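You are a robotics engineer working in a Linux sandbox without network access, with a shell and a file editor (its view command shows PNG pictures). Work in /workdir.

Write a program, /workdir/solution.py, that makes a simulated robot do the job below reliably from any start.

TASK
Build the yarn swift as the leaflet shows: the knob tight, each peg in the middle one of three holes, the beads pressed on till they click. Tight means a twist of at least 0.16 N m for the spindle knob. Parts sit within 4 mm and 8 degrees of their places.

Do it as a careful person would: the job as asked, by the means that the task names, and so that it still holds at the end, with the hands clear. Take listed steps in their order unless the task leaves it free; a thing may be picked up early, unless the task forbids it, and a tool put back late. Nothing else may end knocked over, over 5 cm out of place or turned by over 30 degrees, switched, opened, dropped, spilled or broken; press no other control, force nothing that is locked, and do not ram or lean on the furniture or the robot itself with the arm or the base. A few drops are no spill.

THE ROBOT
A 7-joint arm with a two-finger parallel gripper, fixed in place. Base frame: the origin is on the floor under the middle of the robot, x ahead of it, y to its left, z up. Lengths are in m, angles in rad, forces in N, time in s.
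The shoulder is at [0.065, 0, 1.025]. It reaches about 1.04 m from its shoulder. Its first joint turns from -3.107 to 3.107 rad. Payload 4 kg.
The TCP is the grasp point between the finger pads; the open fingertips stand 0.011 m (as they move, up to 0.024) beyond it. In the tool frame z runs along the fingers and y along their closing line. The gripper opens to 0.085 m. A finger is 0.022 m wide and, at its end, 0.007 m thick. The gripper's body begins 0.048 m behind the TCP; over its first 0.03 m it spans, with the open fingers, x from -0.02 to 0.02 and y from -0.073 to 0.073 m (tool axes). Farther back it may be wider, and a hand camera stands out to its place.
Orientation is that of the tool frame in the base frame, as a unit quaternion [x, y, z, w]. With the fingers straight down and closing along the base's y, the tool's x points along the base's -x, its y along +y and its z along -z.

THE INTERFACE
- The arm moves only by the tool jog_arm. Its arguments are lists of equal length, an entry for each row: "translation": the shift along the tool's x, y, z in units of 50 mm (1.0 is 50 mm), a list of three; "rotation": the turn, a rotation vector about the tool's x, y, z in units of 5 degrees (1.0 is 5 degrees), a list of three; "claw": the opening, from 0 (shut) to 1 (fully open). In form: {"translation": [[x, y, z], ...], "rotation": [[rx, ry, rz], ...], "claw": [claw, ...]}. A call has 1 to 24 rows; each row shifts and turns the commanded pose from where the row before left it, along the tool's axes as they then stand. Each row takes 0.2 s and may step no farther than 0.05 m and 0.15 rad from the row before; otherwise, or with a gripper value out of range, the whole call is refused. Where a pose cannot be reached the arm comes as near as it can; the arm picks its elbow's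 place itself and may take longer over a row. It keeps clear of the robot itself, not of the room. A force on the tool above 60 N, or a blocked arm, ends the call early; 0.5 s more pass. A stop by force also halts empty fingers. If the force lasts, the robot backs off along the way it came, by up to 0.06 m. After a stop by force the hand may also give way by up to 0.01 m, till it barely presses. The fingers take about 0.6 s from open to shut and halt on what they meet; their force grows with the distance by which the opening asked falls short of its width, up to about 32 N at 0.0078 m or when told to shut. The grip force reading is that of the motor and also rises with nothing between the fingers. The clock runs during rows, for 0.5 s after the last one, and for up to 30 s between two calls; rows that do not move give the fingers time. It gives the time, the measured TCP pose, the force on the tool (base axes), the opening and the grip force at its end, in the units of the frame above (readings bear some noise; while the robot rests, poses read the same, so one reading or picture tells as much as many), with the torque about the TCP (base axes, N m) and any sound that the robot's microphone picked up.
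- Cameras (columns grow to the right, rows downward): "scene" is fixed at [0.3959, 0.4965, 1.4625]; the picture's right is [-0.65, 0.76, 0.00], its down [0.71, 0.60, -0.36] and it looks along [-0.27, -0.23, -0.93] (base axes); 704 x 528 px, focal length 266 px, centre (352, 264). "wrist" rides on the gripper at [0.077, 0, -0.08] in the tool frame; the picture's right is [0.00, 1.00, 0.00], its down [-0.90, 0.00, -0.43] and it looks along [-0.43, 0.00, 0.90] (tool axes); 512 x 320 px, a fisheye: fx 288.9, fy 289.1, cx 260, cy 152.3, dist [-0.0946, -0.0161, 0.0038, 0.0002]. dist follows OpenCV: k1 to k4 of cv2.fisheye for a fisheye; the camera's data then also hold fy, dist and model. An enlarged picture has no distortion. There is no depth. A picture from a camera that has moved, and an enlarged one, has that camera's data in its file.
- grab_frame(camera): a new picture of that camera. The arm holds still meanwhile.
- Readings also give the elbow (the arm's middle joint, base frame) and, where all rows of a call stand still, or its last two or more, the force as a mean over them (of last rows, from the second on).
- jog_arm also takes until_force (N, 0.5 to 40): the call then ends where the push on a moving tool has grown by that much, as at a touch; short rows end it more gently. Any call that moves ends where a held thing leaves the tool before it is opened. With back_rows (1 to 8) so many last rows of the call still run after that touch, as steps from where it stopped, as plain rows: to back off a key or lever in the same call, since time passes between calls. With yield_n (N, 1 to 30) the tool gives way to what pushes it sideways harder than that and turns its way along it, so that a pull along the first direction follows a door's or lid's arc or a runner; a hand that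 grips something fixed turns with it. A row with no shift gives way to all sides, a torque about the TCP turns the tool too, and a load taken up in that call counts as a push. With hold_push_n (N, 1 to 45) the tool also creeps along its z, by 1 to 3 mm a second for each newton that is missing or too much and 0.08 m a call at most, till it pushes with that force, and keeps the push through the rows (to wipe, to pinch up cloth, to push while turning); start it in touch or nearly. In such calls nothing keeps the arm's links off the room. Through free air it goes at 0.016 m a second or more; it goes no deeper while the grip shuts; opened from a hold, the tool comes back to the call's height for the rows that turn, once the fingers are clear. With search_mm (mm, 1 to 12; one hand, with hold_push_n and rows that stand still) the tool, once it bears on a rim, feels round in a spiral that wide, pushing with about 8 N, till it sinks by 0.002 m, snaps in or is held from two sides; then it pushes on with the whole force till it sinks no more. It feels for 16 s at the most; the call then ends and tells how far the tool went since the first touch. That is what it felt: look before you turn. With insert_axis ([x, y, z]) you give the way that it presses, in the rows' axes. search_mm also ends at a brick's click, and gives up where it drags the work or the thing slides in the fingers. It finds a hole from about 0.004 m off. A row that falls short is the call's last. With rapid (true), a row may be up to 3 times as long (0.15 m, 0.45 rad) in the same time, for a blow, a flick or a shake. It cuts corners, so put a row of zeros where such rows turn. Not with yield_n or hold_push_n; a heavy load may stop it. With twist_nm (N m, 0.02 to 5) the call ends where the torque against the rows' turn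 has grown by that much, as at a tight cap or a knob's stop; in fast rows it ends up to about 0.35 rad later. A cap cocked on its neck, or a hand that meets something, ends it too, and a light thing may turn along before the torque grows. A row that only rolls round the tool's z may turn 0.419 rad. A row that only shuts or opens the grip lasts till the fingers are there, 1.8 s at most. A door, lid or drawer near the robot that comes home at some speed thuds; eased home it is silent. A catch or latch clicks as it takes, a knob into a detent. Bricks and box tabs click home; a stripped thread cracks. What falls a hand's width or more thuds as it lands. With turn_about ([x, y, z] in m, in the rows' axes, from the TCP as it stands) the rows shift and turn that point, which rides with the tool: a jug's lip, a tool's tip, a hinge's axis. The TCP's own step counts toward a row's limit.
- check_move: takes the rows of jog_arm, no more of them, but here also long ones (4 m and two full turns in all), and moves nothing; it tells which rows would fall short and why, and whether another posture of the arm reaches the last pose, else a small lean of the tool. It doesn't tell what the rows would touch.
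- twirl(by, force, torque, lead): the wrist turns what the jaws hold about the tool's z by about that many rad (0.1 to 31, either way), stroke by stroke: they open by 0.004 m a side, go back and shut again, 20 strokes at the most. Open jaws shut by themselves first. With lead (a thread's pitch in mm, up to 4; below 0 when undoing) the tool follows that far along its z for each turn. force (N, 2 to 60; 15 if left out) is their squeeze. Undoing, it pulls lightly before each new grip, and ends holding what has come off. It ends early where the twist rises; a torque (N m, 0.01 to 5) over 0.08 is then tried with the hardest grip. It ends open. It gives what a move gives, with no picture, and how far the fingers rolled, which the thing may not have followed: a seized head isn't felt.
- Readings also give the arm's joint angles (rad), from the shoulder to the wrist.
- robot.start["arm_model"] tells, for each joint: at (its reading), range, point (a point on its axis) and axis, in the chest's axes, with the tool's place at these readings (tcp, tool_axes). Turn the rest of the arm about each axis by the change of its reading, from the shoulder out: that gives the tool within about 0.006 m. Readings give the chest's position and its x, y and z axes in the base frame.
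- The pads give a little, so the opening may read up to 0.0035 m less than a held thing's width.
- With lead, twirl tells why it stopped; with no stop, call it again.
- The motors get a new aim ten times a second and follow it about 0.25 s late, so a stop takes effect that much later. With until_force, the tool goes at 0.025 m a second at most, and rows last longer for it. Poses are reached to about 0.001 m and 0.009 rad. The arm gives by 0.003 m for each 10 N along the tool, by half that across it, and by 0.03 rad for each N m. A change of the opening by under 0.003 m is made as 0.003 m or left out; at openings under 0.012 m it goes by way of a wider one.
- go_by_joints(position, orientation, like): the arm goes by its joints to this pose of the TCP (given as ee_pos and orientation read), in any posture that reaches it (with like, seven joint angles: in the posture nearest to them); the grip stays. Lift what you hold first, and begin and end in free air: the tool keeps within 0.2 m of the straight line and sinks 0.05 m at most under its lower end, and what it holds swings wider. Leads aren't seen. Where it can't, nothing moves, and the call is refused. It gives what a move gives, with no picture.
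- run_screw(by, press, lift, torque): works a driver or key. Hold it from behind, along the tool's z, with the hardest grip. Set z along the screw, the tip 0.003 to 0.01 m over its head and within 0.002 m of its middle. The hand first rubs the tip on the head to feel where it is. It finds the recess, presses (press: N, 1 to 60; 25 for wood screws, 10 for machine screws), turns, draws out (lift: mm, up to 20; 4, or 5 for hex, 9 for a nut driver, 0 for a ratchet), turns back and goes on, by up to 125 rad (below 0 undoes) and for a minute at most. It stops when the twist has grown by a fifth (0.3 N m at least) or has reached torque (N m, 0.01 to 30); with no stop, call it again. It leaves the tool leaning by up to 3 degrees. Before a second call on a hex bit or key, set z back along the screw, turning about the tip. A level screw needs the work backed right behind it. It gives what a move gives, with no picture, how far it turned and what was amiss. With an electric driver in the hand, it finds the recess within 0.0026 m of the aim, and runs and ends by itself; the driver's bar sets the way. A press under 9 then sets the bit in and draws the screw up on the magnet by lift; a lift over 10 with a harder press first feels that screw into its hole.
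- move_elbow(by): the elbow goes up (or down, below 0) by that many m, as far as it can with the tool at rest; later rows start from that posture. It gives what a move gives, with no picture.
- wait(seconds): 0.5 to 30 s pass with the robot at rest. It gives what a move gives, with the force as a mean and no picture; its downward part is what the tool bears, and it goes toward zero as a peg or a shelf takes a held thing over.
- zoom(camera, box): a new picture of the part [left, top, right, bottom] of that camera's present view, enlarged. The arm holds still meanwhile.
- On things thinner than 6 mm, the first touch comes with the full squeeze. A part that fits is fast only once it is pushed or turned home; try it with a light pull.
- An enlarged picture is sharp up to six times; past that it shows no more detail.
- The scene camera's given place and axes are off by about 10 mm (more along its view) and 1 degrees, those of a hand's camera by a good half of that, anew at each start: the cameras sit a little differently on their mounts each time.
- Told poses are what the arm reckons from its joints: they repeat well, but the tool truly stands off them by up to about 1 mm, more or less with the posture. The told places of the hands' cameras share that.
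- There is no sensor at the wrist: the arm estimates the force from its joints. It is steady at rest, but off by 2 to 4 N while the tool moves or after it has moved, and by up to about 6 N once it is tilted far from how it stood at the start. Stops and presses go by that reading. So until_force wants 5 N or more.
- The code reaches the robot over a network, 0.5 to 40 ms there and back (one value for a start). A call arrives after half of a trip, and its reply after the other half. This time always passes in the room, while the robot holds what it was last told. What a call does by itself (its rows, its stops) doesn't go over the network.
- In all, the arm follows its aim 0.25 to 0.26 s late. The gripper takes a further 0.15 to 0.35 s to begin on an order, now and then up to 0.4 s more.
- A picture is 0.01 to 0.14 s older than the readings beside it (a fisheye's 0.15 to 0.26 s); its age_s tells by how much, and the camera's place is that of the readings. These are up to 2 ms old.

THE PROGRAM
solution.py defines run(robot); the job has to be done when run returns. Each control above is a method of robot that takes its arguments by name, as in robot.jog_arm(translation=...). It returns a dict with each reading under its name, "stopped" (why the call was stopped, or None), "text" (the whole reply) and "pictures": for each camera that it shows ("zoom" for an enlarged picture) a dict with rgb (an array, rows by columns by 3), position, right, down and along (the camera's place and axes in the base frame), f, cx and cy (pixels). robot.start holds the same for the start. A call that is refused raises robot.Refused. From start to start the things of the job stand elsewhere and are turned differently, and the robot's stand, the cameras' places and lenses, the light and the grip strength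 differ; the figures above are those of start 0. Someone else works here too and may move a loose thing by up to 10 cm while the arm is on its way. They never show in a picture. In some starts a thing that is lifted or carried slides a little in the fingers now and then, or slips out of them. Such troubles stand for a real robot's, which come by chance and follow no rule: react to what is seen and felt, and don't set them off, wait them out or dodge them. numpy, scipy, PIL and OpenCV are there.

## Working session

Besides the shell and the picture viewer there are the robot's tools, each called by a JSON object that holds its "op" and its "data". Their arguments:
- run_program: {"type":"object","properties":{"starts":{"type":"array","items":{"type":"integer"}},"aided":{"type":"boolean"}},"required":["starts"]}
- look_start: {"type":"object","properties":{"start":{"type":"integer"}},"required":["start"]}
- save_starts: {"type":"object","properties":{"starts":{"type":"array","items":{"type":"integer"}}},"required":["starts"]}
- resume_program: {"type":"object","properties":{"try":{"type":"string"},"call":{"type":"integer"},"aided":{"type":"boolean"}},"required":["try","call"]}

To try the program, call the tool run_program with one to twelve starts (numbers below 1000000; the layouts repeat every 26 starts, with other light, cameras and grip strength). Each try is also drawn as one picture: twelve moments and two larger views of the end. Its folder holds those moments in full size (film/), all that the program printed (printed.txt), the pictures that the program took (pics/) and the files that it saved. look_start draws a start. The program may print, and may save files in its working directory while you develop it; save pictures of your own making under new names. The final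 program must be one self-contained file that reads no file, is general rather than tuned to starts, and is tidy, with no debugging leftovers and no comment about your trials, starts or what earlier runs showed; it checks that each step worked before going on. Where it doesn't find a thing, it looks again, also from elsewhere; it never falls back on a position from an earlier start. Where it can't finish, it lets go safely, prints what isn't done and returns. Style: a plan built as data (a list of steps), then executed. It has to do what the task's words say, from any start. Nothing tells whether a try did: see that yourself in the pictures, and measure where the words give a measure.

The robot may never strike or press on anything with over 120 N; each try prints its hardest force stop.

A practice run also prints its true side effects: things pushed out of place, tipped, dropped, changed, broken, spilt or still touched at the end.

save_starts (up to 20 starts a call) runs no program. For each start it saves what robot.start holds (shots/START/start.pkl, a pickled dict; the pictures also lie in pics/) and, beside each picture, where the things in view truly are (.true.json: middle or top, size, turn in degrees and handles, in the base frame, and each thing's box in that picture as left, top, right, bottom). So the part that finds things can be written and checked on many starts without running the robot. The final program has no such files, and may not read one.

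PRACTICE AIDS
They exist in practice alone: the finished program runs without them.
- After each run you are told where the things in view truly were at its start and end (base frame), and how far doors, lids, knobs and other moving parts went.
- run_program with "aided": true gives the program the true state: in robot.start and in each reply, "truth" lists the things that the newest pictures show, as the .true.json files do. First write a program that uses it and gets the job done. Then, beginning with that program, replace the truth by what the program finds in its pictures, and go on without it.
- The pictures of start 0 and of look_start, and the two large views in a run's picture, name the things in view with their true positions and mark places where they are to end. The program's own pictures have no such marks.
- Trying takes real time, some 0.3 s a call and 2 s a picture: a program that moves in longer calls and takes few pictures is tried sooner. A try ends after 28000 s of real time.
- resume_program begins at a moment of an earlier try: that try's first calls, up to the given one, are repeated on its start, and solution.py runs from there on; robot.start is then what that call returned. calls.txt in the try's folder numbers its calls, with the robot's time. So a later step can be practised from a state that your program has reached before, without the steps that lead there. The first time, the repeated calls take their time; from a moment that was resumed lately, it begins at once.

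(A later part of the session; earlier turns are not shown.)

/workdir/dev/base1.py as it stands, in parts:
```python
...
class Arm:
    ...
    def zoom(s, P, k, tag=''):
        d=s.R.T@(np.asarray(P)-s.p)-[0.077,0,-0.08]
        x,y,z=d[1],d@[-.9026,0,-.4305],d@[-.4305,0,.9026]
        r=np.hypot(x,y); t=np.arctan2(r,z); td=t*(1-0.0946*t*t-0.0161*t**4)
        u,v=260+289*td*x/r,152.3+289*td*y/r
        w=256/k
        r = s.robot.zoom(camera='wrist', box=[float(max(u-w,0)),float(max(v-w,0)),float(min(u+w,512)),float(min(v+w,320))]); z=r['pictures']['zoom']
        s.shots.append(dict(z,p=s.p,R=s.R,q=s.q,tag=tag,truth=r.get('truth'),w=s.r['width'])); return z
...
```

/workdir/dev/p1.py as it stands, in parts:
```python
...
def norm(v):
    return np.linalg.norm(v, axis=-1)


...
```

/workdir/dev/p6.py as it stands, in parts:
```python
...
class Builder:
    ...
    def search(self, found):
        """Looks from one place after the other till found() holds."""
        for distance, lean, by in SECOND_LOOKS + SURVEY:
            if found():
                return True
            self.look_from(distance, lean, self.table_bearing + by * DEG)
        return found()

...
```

View /tmp/m.png

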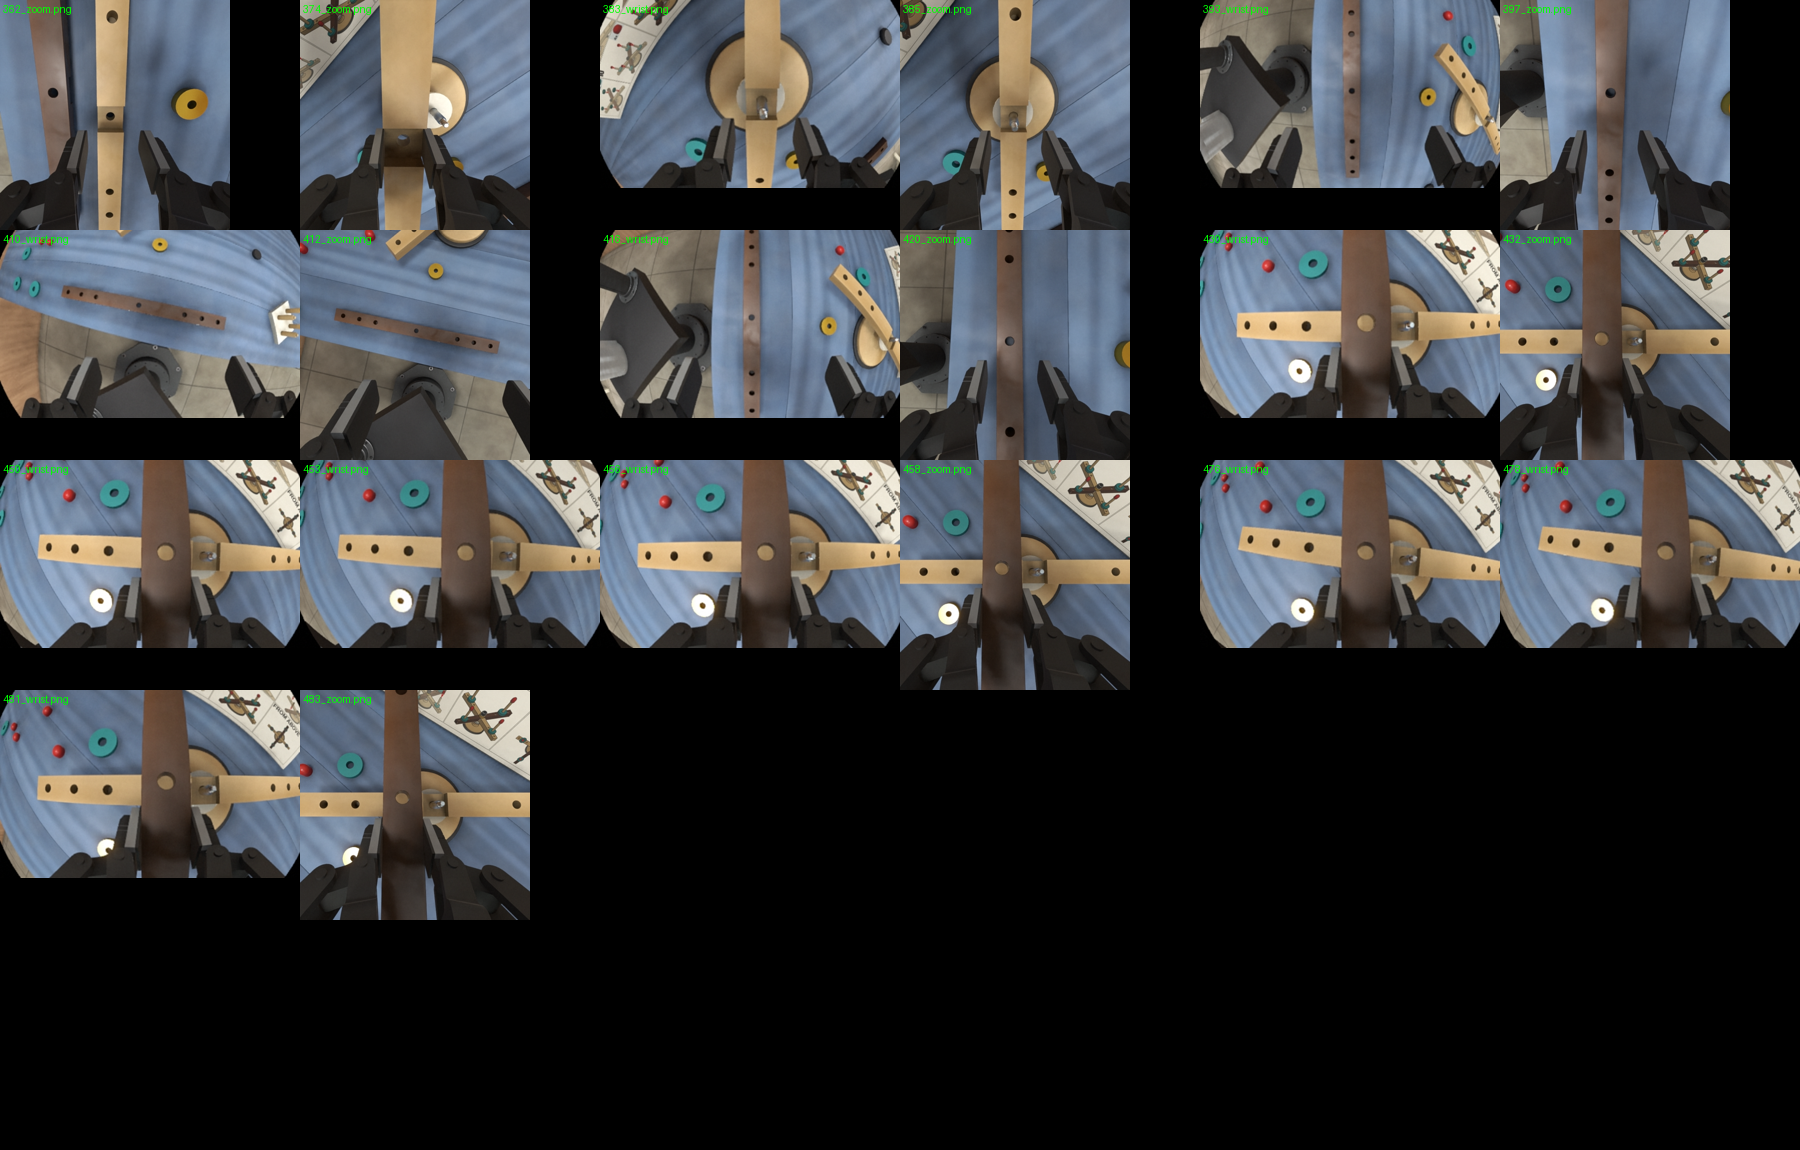

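```bash
cd /workdir && cp solution.py dev/bak/c12/solution_clean.py && sed -n 80,140p dev/dbg.py; cat dev/mk.sh; dev/mk.sh "_LOG['verbose']=True; _LOG['until']='dark arm across it, notch down'"
```

```text
_LAST = []
_tk = Eye.wide
def _wide(self):
    self.hand.rest()
    r = self.hand.robot.grab_frame(camera="wrist")
    _LAST[:] = r.get('truth', []) or []
    return self.taken(r["pictures"]["wrist"])
Eye.wide = _wide

def _save(b):
    pl = lambda q: q and (q.p, q.R)
    T = b.scene.things; ix = lambda t: next((i for i, u in enumerate(T) if u is t), None)
    _pk.dump(dict(mount=pl(b.eye.mount), axes=pl(b.eye.axes), lens={k: v for k, v in b.eye.lens.items() if k != 'rgb'},
                  things=[(t.kind.name, pl(t.pose), t.fitted) for t in T], held=ix(b.scene.held), hold=pl(b.hold),
                  leaflet=[(pl(s.pose), s.half) for s in b.scene.leaflet], table=np.packbits(b.scene.table), bearing=b.table_bearing,
                  planned=pl(b.planned), cross=pl(b.cross), done={s.title: ix(t) for s, t in b.done.items()},
                  opening=b.hand.opening, holding=b.hand.holding, aim=pl(b.hand.aim)), open('state_%04d.pkl' % round(b.hand.reply['time_s']), 'wb'))
_bi = Builder.__init__
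def _init(b, robot):
    if 'state' not in _LOG: return _bi(b, robot)
    d = _pk.load(open(_LOG['state'], 'rb')); P = lambda q: q and Pose(*q)
    robot.start['pictures'] = robot.grab_frame(camera='wrist')['pictures']
    _bi(b, robot)
    b.eye.mount, b.eye.axes = P(d['mount']), P(d['axes'])
    K = {k.name: k for k in KINDS}
    T = b.scene.things = [Thing(K[n], P(p), f) for n, p, f in d['things']]
    b.scene.held = None if d['held'] is None else T[d['held']]
    b.scene.leaflet = [Solid(P(p), h) for p, h in d['leaflet']]
    b.scene.table = np.unpackbits(d['table'])[:b.scene.table.size].reshape(b.scene.table.shape) > 0
    b.table_bearing, b.planned, b.cross, b.hold = d['bearing'], P(d['planned']), P(d['cross']), P(d['hold'])
    b.done = {s: (None if d['done'][s.title] is None else T[d['done'][s.title]]) for s in PLAN if s.title in d['done']}
    b.hand.opening, b.hand.holding, b.hand.aim = d['opening'], d['holding'], P(d['aim'])
    if 'hook' in _LOG: _LOG['hook'](b)
Builder.__init__ = _init

_fe = Builder.fetch
def _fetch(b, step):
    _fe(b, step)
    if not _LOG.get('drops'): return
    if 'rng' not in _LOG:
        rng = _LOG['rng'] = np.random.default_rng(int(abs(b.eye.mount.p[0]) * 1e7) + _LOG['drops'])
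        F = [s for s in PLAN if s.action is Builder.fit]
        pools = [[s for s in F if s.kind is PEG], [s for s in F if s.kind is BEAD], [s for s in F if s.kind not in (PEG, BEAD)]]
        _LOG['todrop'] = [p[rng.integers(len(p))] for p in pools]
        if _LOG.get('pegs'): _LOG['todrop'] = [pools[0][k] for k in rng.permutation(4)[:3]]
    if step in _LOG['todrop']:
        _LOG['todrop'].remove(step); rng = _LOG['rng']; h = b.hand
        small = step.kind not in (PEG, BEAD)
        rise = rng.uniform(.0, .03 if step.kind in ARMS else .1)
        h.shift((rise + .06 * (step.kind is PEG)) * UP, .01)
        ang = rng.uniform(0, 2 * np.pi); tilt = (rng.uniform(0, 6) if small else rng.uniform(10, 35)) * DEG * (step.kind not in ARMS)
        sh = rng.uniform(0, .05 if step.kind is PEG else .01) * heading(rng.uniform(0, 2 * np.pi))
        if _LOG.get('pegs'): sh = sh * .5; tilt = rng.uniform(0, 15) * DEG
        h.line(within_reach(Pose(h.aim.p + sh, turn(tilt * heading(ang)) @ h.aim.R)), .01)
        print('DEV drop', step.title, 'from', (b.part.p - TABLE * UP) / MM, 'tilt %.0f' % (tilt / DEG))
        h.set_opening(h.width + .02); h.rest(2); h.set_opening(0)
        T = b.robot.grab_frame(camera='scene').get('truth', [])
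        for t in T:
            if t['name'] == step.kind.name and (t['tilt'] > 5 or step.kind.count == 1): print('DEV   landed', t['centre'], 'tilt', t['tilt'], 'yaw', t['yaw'])
        raise Trouble('dev slip')
Builder.fetch = _fetch
#!/bin/bash
# usage: mk.sh [extra python line]
cd /workdir; cat dev/p1.py dev/p2.py dev/p3.py dev/p4.py dev/p5.py dev/p6.py dev/dbg.py > solution.py; echo "$1" >> solution.py; python3 -c "import ast;ast.parse(open('solution.py').read())"; python3 -m pyflakes solution.py 2>/dev/null | head
```

{"op": "run_program", "data": {"starts": [19], "aided": true}}

```text
start 19: the program ran to its end; ended at 514 s after 396 calls; force stops 0; side effects: none; picture: runs/062_start19/film.png
truly, at the start (base frame, m): swift base middle [0.48, 0.534, 0.794], turned 139.0 degrees; ball bearing middle [0.517, 0.235, 0.745], turned 1.0 degrees; thrust washer middle [0.599, 0.418, 0.744], turned 35.0 degrees; brass collar middle [0.356, 0.453, 0.746], turned -131.0 degrees; pale arm middle [0.303, 0.376, 0.751], turned -44.0 degrees; dark arm middle [0.239, 0.353, 0.751], turned -43.0 degrees; yarn peg middle [0.549, 0.077, 0.795], turned 172.0 degrees; yarn rest disc middle [-0.007, 0.742, 0.745], turned -107.0 degrees; yarn peg middle [0.556, 0.126, 0.795], turned 172.0 degrees; yarn rest disc middle [-0.085, 0.664, 0.745], turned 174.0 degrees; yarn peg middle [0.599, 0.07, 0.795], turned 172.0 degrees; yarn rest disc middle [-0.005, 0.575, 0.745], turned 87.0 degrees; yarn peg middle [0.606, 0.119, 0.795], turned 172.0 degrees; yarn rest disc middle [0.353, 0.621, 0.745], turned 35.0 degrees; spindle knob middle [0.509, 0.375, 0.749], turned 31.0 degrees; peg bead middle [0.298, 0.557, 0.75], turned -48.0 degrees
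truly, at the end (base frame, m): swift base middle [0.48, 0.534, 0.794], turned 139.0 degrees; thrust washer middle [0.481, 0.534, 0.797], turned 56.0 degrees; brass collar middle [0.356, 0.453, 0.746], turned -131.0 degrees; pale arm middle [0.481, 0.534, 0.813], turned -173.0 degrees; dark arm middle [0.481, 0.534, 0.813], turned -83.0 degrees; yarn peg middle [0.549, 0.077, 0.795], turned 172.0 degrees; yarn rest disc middle [-0.007, 0.742, 0.745], turned -107.0 degrees; yarn peg middle [0.556, 0.126, 0.795], turned 172.0 degrees; yarn rest disc middle [-0.085, 0.664, 0.745], turned 174.0 degrees; yarn peg middle [0.599, 0.07, 0.795], turned 172.0 degrees; yarn rest disc middle [-0.005, 0.575, 0.745], turned 87.0 degrees; yarn peg middle [0.606, 0.119, 0.795], turned 172.0 degrees; yarn rest disc middle [0.353, 0.621, 0.745], turned 35.0 degrees; spindle knob middle [0.603, 0.312, 0.749], turned 46.0 degrees; peg bead middle [0.267, 0.616, 0.75], turned -48.0 degrees; peg bead middle [0.103, 0.682, 0.75], turned 29.0 degrees
dark arm across it, notch down: dev stop
```

```bash
cd /workdir && sed -n '/== dark arm/,$p' runs/062_start19/log.txt | cut -c1-150 | grep -v "dark arm q0.[0-7]" | head -70
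```

```text
== dark arm across it, notch down  t=457
   t458.1 [476.4 533.7 231.9] F [ 0.4  1.2 -0.7] w40.9 el [ 281  249 1282] q [ 0.9  0.9 -0.3  0.7  0.4  1.5 -1. ]  
   t460.9 [377.6 478.4 231.5] F [-0.8  1.6 -1.3] w40.9 el [ 241  144 1375] q [ 0.7  0.6 -0.5  1.4  0.3  1.  -0.2]  
   t465.8 [251.6 375.5 230.7] F [-1.7  0.8  1.7] w40.9 el [ 213   49 1413] q [ 0.4  0.4 -0.8  1.8  0.   1.   1.2]  
   t466.8 [241.9 365.6 231.6] F [-0.6  1.4  0.8] w40.9 el [ 208   47 1415] q [ 0.4  0.4 -0.8  1.8  0.   1.   1.3]  
   t468.1 [241.9 365.7 231.3] F [-0.9  1.3  0.7] w84.9 el [ 209   47 1414] q [ 0.4  0.4 -0.8  1.8  0.   1.   1.3]  
   t469.1 [241.9 365.7 231.2] F [-0.7  1.2  0.6] w84.9 el [ 209   47 1414] q [ 0.4  0.4 -0.8  1.8  0.   1.   1.3]  
   t470.6 [241.9 365.7 231.2] F [-0.9  1.3  0.4] w40.9 el [ 209   47 1414] q [ 0.4  0.4 -0.8  1.8  0.   1.   1.3]  
   t472.5 [263.7 329.6  86.2] F [-0.4  1.1  0.7] w40.9 el [ 267  100 1377] q [ 0.5  0.6 -0.6  2.   0.2  0.6  1.2]  
   t473.5 [264.1 329.7  86.6] F [-0.6  1.2  0.4] w40.9 el [ 267  100 1377] q [ 0.5  0.6 -0.6  2.   0.2  0.6  1.2]  
   v93 dark arm q1.00 n248 at [238.41 352.35  -0.05] d [-0.13 -0.46 -0.05] rot [ 0.    0.   -0.03]
   v93 dark arm q1.00 n248 at [238.41 352.35  -0.05] d [ 0.01 -0.   -0.05] rot [0. 0. 0.]
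   t477.0 [263.  329.1  68.6] F [-0.7  0.7  0.1] w40.9 el [ 276  109 1369] q [ 0.5  0.6 -0.5  2.   0.2  0.5  1.2]  
   t479.7 [263.6 329.6  26.5] F [-1.5  0.7  1.7] w40.9 el [ 296  136 1345] q [ 0.6  0.7 -0.5  2.1  0.3  0.4  1.2]  
   t480.8 [263.2 328.5  26.8] F [-1.6  1.6  1.2] w40.9 el [ 294  136 1346] q [ 0.5  0.7 -0.5  2.1  0.3  0.4  1.2]  
   t481.9 [263.3 328.4  26.8] F [-1.8  1.6  1.1] w30.1 el [ 294  136 1346] q [ 0.6  0.7 -0.5  2.1  0.3  0.4  1.2]  
   t483.6 [263.4 328.9  60.3] F [-1.8 -0.1 -2.3] w30.1 el [ 280  115 1364] q [ 0.5  0.6 -0.5  2.1  0.3  0.5  1.2]  
   t485.3 [263.2 329.4 162.6] F [-0.4  1.1 -1.7] w30.1 el [ 227   60 1406] q [ 0.4  0.4 -0.7  1.9  0.1  0.8  1.3]  
   t488.0 [440.3 495.2 161.5] F [-0.6 -0.1 -1.2] w30.1 el [ 302  184 1315] q [ 0.7  0.8 -0.4  1.2  0.2  1.1  0.7]  
   t488.8 [440.3 495.6 154.6] F [-1.1  0.8 -0.7] w30.1 el [ 304  185 1312] q [ 0.7  0.8 -0.4  1.2  0.2  1.1  0.7]  
   t489.8 [440.2 495.6 154.8] F [-1.2  0.5 -0.7] w30.1 el [ 304  185 1312] q [ 0.7  0.8 -0.4  1.2  0.2  1.1  0.7]  
   v94 pale arm q0.89 n341 at [479.89 534.32  62.  ] d [-0.96 -0.25  0.  ] rot [0.   0.   0.02]
   t490.9 [440.2 495.6 154.7] F [-1.1  0.5 -0.5] w30.1 el [ 304  185 1312] q [ 0.7  0.8 -0.4  1.2  0.2  1.1  0.7]  
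   v95 dark arm q0.88 n118 at [435.89 529.55 127.76] d [-0.21 -0.32 -0.09] rot [-0.01  0.39 -0.19]
   v95 pale arm q0.88 n156 at [480.24 534.1   62.  ] d [ 0.34 -0.22  0.  ] rot [0. 0. 0.]
   v95 pale arm q0.88 n156 at [480.24 534.1   62.  ] d [ 0.34 -0.22  0.  ] rot [0. 0. 0.]
   v95 base q0.86 n77 at [479.75 533.66   0.  ] d [-0.49 -0.44  0.  ] rot [0. 0. 0.]
   v95 base q0.86 n77 at [479.75 533.66   0.  ] d [-0.49 -0.44  0.  ] rot [0. 0. 0.]
   t492.8 [483.5 499.4 146.5] F [-1.4  0.5 -2.6] w30.1 el [ 326  193 1288] q [ 0.6  0.9 -0.4  1.   0.2  1.1  0.8]  
   t494.1 [483.9 500.1 139. ] F [-0.3 -0.1 -2.2] w30.1 el [ 326  193 1284] q [ 0.6  0.9 -0.4  1.   0.2  1.1  0.8]  
   t495.2 [484.  500.1 139.3] F [ 0.1 -0.2 -2.4] w30.1 el [ 326  193 1284] q [ 0.6  0.9 -0.4  1.   0.2  1.1  0.8]  
   t496.3 [483.9 500.1 138.5] F [ 0.1  0.  -2.3] w30.1 el [ 326  193 1284] q [ 0.6  0.9 -0.4  1.   0.2  1.1  0.8]  
   t501.1 [484.6 499.9  88.9] F [-1.2  0.5  1.2] w30.1 el [ 339  202 1266] q [ 0.6  1.  -0.4  1.1  0.2  1.   0.8]  
   t502.2 [484.5 499.8  87.5] F [-0.8  0.1  1.9] w41.2 el [ 339  202 1266] q [ 0.6  1.  -0.4  1.1  0.2  1.   0.8]  
   t504.3 [484.6 500.6 148.2] F [-1.4  1.3 -0.8] w41.2 el [ 326  193 1286] q [ 0.6  0.9 -0.4  1.   0.2  1.1  0.8]  
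   t505.3 [484.8 500.5 148.4] F [-1.4  1.5 -1. ] w41.2 el [ 326  193 1286] q [ 0.6  0.9 -0.4  1.   0.2  1.1  0.8]  
   v96 cross q0.91 n257 at [480.11 534.34  62.  ] d [0.36 0.69 0.  ] rot [0.   0.   0.01]
   t506.4 [484.8 500.5 148.3] F [-1.3  1.2 -1. ] w41.2 el [ 326  193 1286] q [ 0.6  0.9 -0.4  1.   0.2  1.1  0.8]  
   v97 dark arm q1.00 n216 at [480.47 533.96  61.64] d [ 0.36 -0.38 -0.36] rot [-0.02  0.14  0.01]
dark arm across it, notch down: dev stop
Not done: brass collar on the arms; knob, screwed tight; peg 1 in its middle hole; peg 2 in its middle hole; peg 3 in its middle hole; peg 4 in its mi
   t508.8 [484.7 500.9 320.2] F [-1.4  0.3 -1.5] w41.2 el [ 316  193 1297] q [ 0.7  0.9 -0.6  0.6  0.3  1.6  0.7]  
   t511.3 [408.2 410.3 320.3] F [-0.5  1.5  0.1] w41.2 el [ 266   71 1384] q [ 0.4  0.6 -0.8  1.2  0.4  1.3  0.1]  
   t513.6 [331.8 320.1 319.6] F [0.  1.8 1.3] w41.2 el [ 207  -19 1418] q [-0.1  0.4 -1.3  1.6  0.4  1.2 -0.4]  
   t514.3 [332.1 320.3 319.6] F [0.1 1.8 1.2] w41.2 el [ 207  -19 1418] q [-0.1  0.4 -1.3  1.6  0.4  1.2 -0.4]  
```

```bash
cd /workdir && cat > solution.py <<'E'
import numpy as np
def run(robot):
    print(robot.start['ee_pos'], robot.start['orientation'], robot.start['ft_force'], robot.start['moment'], robot.start['width'], robot.start.get('stopped'))
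    for cam in ('wrist', 'scene'):
        r = robot.grab_frame(camera=cam)
        for t in r['truth']:
            if 'arm' in t['name'] or 'base' in t['name']:
                print(cam, t['name'], t['centre'], t['foot_top_z'], 'yaw', t['yaw'], 'tilt', t['tilt'])
    robot.zoom(camera='wrist', box=[180, 80, 340, 240])
E
```

```text
(no output)
```

{"op": "resume_program", "data": {"try": "runs/061_start19", "call": 392, "aided": true}}

```text
start 19: the program ran to its end; ended at 502 s after 3 calls; force stops 0; side effects: sw upper is still touched; picture: runs/063_start19/film.png
truly, at the start (base frame, m): swift base middle [0.48, 0.534, 0.794], turned 139.0 degrees; ball bearing middle [0.517, 0.235, 0.745], turned 1.0 degrees; thrust washer middle [0.599, 0.418, 0.744], turned 35.0 degrees; brass collar middle [0.356, 0.453, 0.746], turned -131.0 degrees; pale arm middle [0.303, 0.376, 0.751], turned -44.0 degrees; dark arm middle [0.239, 0.353, 0.751], turned -43.0 degrees; yarn peg middle [0.549, 0.077, 0.795], turned 172.0 degrees; yarn rest disc middle [-0.007, 0.742, 0.745], turned -107.0 degrees; yarn peg middle [0.556, 0.126, 0.795], turned 172.0 degrees; yarn rest disc middle [-0.085, 0.664, 0.745], turned 174.0 degrees; yarn peg middle [0.599, 0.07, 0.795], turned 172.0 degrees; yarn rest disc middle [-0.005, 0.575, 0.745], turned 87.0 degrees; yarn peg middle [0.606, 0.119, 0.795], turned 172.0 degrees; yarn rest disc middle [0.353, 0.621, 0.745], turned 35.0 degrees; spindle knob middle [0.509, 0.375, 0.749], turned 31.0 degrees; peg bead middle [0.298, 0.557, 0.75], turned -48.0 degrees
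truly, at the end (base frame, m): swift base middle [0.48, 0.534, 0.794], turned 139.0 degrees; brass collar middle [0.356, 0.453, 0.746], turned -131.0 degrees; pale arm middle [0.481, 0.534, 0.813], turned -173.0 degrees; dark arm middle [0.481, 0.534, 0.824], turned -83.0 degrees; yarn rest disc middle [-0.007, 0.742, 0.745], turned -107.0 degrees; yarn rest disc middle [-0.085, 0.664, 0.745], turned 174.0 degrees; yarn rest disc middle [-0.005, 0.575, 0.745], turned 87.0 degrees; yarn rest disc middle [0.353, 0.621, 0.745], turned 35.0 degrees; peg bead middle [0.266, 0.617, 0.75], turned -48.0 degrees; peg bead middle [0.103, 0.682, 0.75], turned 29.0 degrees; peg bead middle [0.072, 0.72, 0.75], turned 126.0 degrees; peg bead middle [0.212, 0.719, 0.75], turned -24.0 degrees; leaflet middle [0.596, 0.767, 0.873], turned -39.0 degrees; dowel holder middle [0.577, 0.098, 0.751], turned -8.0 degrees
[0.4847, 0.4996, 0.8395] [0.639, 0.723, 0.174, -0.197] [-1.7, 0.3, -0.1] [-0.1, -0.39, 0.08] 0.0301 stopped in row 21: the force on the tool changed by as much as was asked; the commanded pose now lies on the row's line, as far along as the tool got
wrist swift base [0.48, 0.534, 0.794] [0.74, 0.848] yaw 139.0 tilt 0
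wrist pale arm [0.481, 0.534, 0.813] [0.802, 0.824] yaw -173.0 tilt 0
wrist dark arm [0.481, 0.534, 0.824] [0.812, 0.836] yaw -83.0 tilt 0
scene swift base [0.48, 0.534, 0.794] [0.74, 0.848] yaw 139.0 tilt 0
scene pale arm [0.481, 0.534, 0.813] [0.802, 0.824] yaw -173.0 tilt 0
scene dark arm [0.481, 0.534, 0.824] [0.812, 0.836] yaw -83.0 tilt 0
```

```bash
cd /workdir && python3 - <<'E'
import glob,re,pickle,numpy as np,os
rows=[]
for f in sorted(glob.glob('runs/0[4-6]*/log.txt')):
    s=open(f).read()
    m=re.search(r'== dark arm.*?(?=\n== brass)',s,re.S)
    if not m: continue
    sec=m.group(0)
    L=sec.splitlines()
    stops=[l for l in L if 'stopped in row' in l and 'w30' in l or 'stopped in row' in l and 'w29' in l]
    # last base match and following lines
    idx=[i for i,l in enumerate(L) if re.search(r'v\d+ base q',l)]
    if not idx: continue
    b=np.array(re.search(r'at \[(.*?)\]',L[idx[-1]]).group(1).split(),float)
    P=[(np.array(re.search(r'\[(.*?)\]',l).group(1).split(),float),l) for l in L[idx[-1]:] if l.startswith('   t')]
    if not P: continue
    low=min(P,key=lambda p:p[0][2])[0]
    st=[np.array(re.search(r'\[(.*?)\]',l).group(1).split(),float)[2]-low[2] for l in stops]
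    print(f[5:-8],'off %.1f z %.1f'%(np.linalg.norm((low-b)[:2]),low[2]),'stops',np.round(st[:6],1), sec.count("doesn't go on"))
E
```

```text
041_start10 off 34.2 z 86.6 stops [] 0
041_start11 off 35.1 z 86.7 stops [12.8 12.6  1.7] 0
041_start2 off 34.9 z 88.1 stops [22.2 22.   0.1] 0
041_start4 off 32.8 z 89.0 stops [] 0
041_start5 off 34.7 z 86.1 stops [13.5 13.5  2.4] 0
041_start8 off 33.6 z 87.0 stops [] 0
041_start9 off 34.1 z 89.3 stops [19.6  8.9] 0
045_start0 off 36.0 z 88.4 stops [11.3 10. ] 0
045_start1 off 35.4 z 87.1 stops [12.4 12.4  1.2] 0
045_start12 off 36.3 z 87.4 stops [11.5 11.6 10.7  0.2] 0
045_start3 off 34.5 z 87.3 stops [22.4 22.4 11.1 11.1  0. ] 0
045_start4 off 33.4 z 86.7 stops [] 0
045_start5 off 34.3 z 88.8 stops [] 0
045_start6 off 27.9 z 105.4 stops [24.3 13.9 13.8 11.4 10.9 10.9] 1
045_start7 off 34.2 z 89.0 stops [] 0
047_start0 off 34.6 z 86.9 stops [22.1 12.2 12.3  1.3] 0
047_start10 off 33.2 z 88.3 stops [9.8] 0
047_start11 off 35.0 z 88.1 stops [20.9] 0
047_start12 off 36.4 z 87.4 stops [11.6 11.4 10.7  0.1] 0
047_start2 off 34.2 z 85.8 stops [24.7 24.6 13.2 13.1  2.2] 0
047_start3 off 33.2 z 87.1 stops [] 0
047_start6 off 33.7 z 87.8 stops [] 0
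047_start7 off 33.5 z 87.8 stops [] 0
049_start27 off 35.2 z 87.4 stops [12.5 12.5  1.3] 0
049_start28 off 34.9 z 87.0 stops [22.  12.5 12.5  1.4] 0
049_start29 off 33.7 z 86.6 stops [12.3 12.3  1.2] 0
049_start30 off 33.6 z 87.6 stops [23.  23.   0.9] 0
049_start31 off 36.0 z 90.1 stops [11.   9.3] 0
049_start32 off 34.0 z 88.9 stops [] 0
049_start33 off 33.6 z 86.3 stops [12.4 12.4  1.4] 0
049_start34 off 34.0 z 87.8 stops [10.7] 0
049_start35 off 34.4 z 86.5 stops [13.1 13.1  2.3] 0
049_start36 off 35.8 z 87.9 stops [11.1 11.   0.1] 0
049_start37 off 34.6 z 85.6 stops [23.  13.2 13.2  2.1] 0
050_start26 off 33.8 z 87.3 stops [12.2 12.2  1.4] 0
050_start29 off 33.8 z 86.8 stops [] 0
050_start38 off 33.5 z 86.6 stops [] 0
050_start52 off 34.0 z 89.0 stops [9.4] 0
050_start55 off 34.8 z 88.2 stops [21.9 12.4 12.3  1.1] 0
050_start64 off 34.0 z 87.2 stops [] 0
052_start53 off 34.0 z 88.0 stops [9.5] 0
052_start54 off 33.7 z 87.2 stops [] 0
052_start56 off 33.7 z 86.8 stops [] 0
052_start57 off 33.8 z 87.5 stops [] 0
052_start59 off 34.7 z 86.3 stops [12.2 12.2  1.3] 0
052_start60 off 35.1 z 87.9 stops [11.1 10.9  0.1] 0
052_start61 off 35.5 z 85.7 stops [12.9 12.8  2.2] 0
053_start58 off 34.9 z 86.5 stops [13.2 13.1  2.1] 0
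053_start62 off 34.9 z 86.6 stops [12.1 12.   1.1] 0
053_start63 off 36.4 z 88.1 stops [21.2 11.1 11.1  0.2] 0
053_start78 off 34.1 z 86.9 stops [] 0
053_start79 off 33.7 z 89.3 stops [] 0
053_start80 off 33.2 z 88.1 stops [10.5  8.9] 0
054_start58 off 34.1 z 88.8 stops [8.4] 0
054_start62 off 35.1 z 87.8 stops [11.7 11.6 10.5  0.1] 0
054_start63 off 32.7 z 87.5 stops [] 0
054_start78 off 33.6 z 86.7 stops [] 0
054_start79 off 36.1 z 87.9 stops [] 0
054_start80 off 34.8 z 88.4 stops [11.1  9.3] 0
055_start104 off 33.3 z 87.1 stops [] 0
055_start105 off 33.4 z 88.5 stops [9.3] 0
055_start81 off 34.7 z 87.1 stops [20.7 11.3  9.9] 0
055_start82 off 33.7 z 89.3 stops [] 0
055_start83 off 33.5 z 88.9 stops [9.1] 0
055_start84 off 34.3 z 86.5 stops [22.9 12.7 12.9  2.4] 0
055_start85 off 35.5 z 87.8 stops [11.1 11.1  0.1] 0
055_start86 off 34.3 z 87.5 stops [] 0
055_start87 off 33.9 z 89.1 stops [23.3 21.6 21.5 11.5 11.4 10.4] 2
055_start88 off 34.7 z 86.2 stops [13.1 13.1  2.5] 0
055_start89 off 33.9 z 86.4 stops [] 0
055_start90 off 34.1 z 87.5 stops [] 0
060_start107 off 33.7 z 87.8 stops [] 0
060_start39 off 33.7 z 86.5 stops [] 0
060_start40 off 34.2 z 86.6 stops [] 0
060_start41 off 37.9 z 87.6 stops [11.5 10. ] 0
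060_start42 off 32.2 z 87.3 stops [] 0
060_start43 off 35.2 z 86.6 stops [13.6 13.5  2.6] 0
060_start44 off 34.0 z 88.9 stops [7.8] 0
060_start68 off 34.0 z 87.1 stops [12.4 12.3  1.4] 0
```

```bash
cd /workdir && cat dev/p[1-6].py > solution.py && cmp solution.py dev/bak/c12/solution_clean.py && cmp solution.py runs/061_start19/solution.py && echo same
```

```text
same
```

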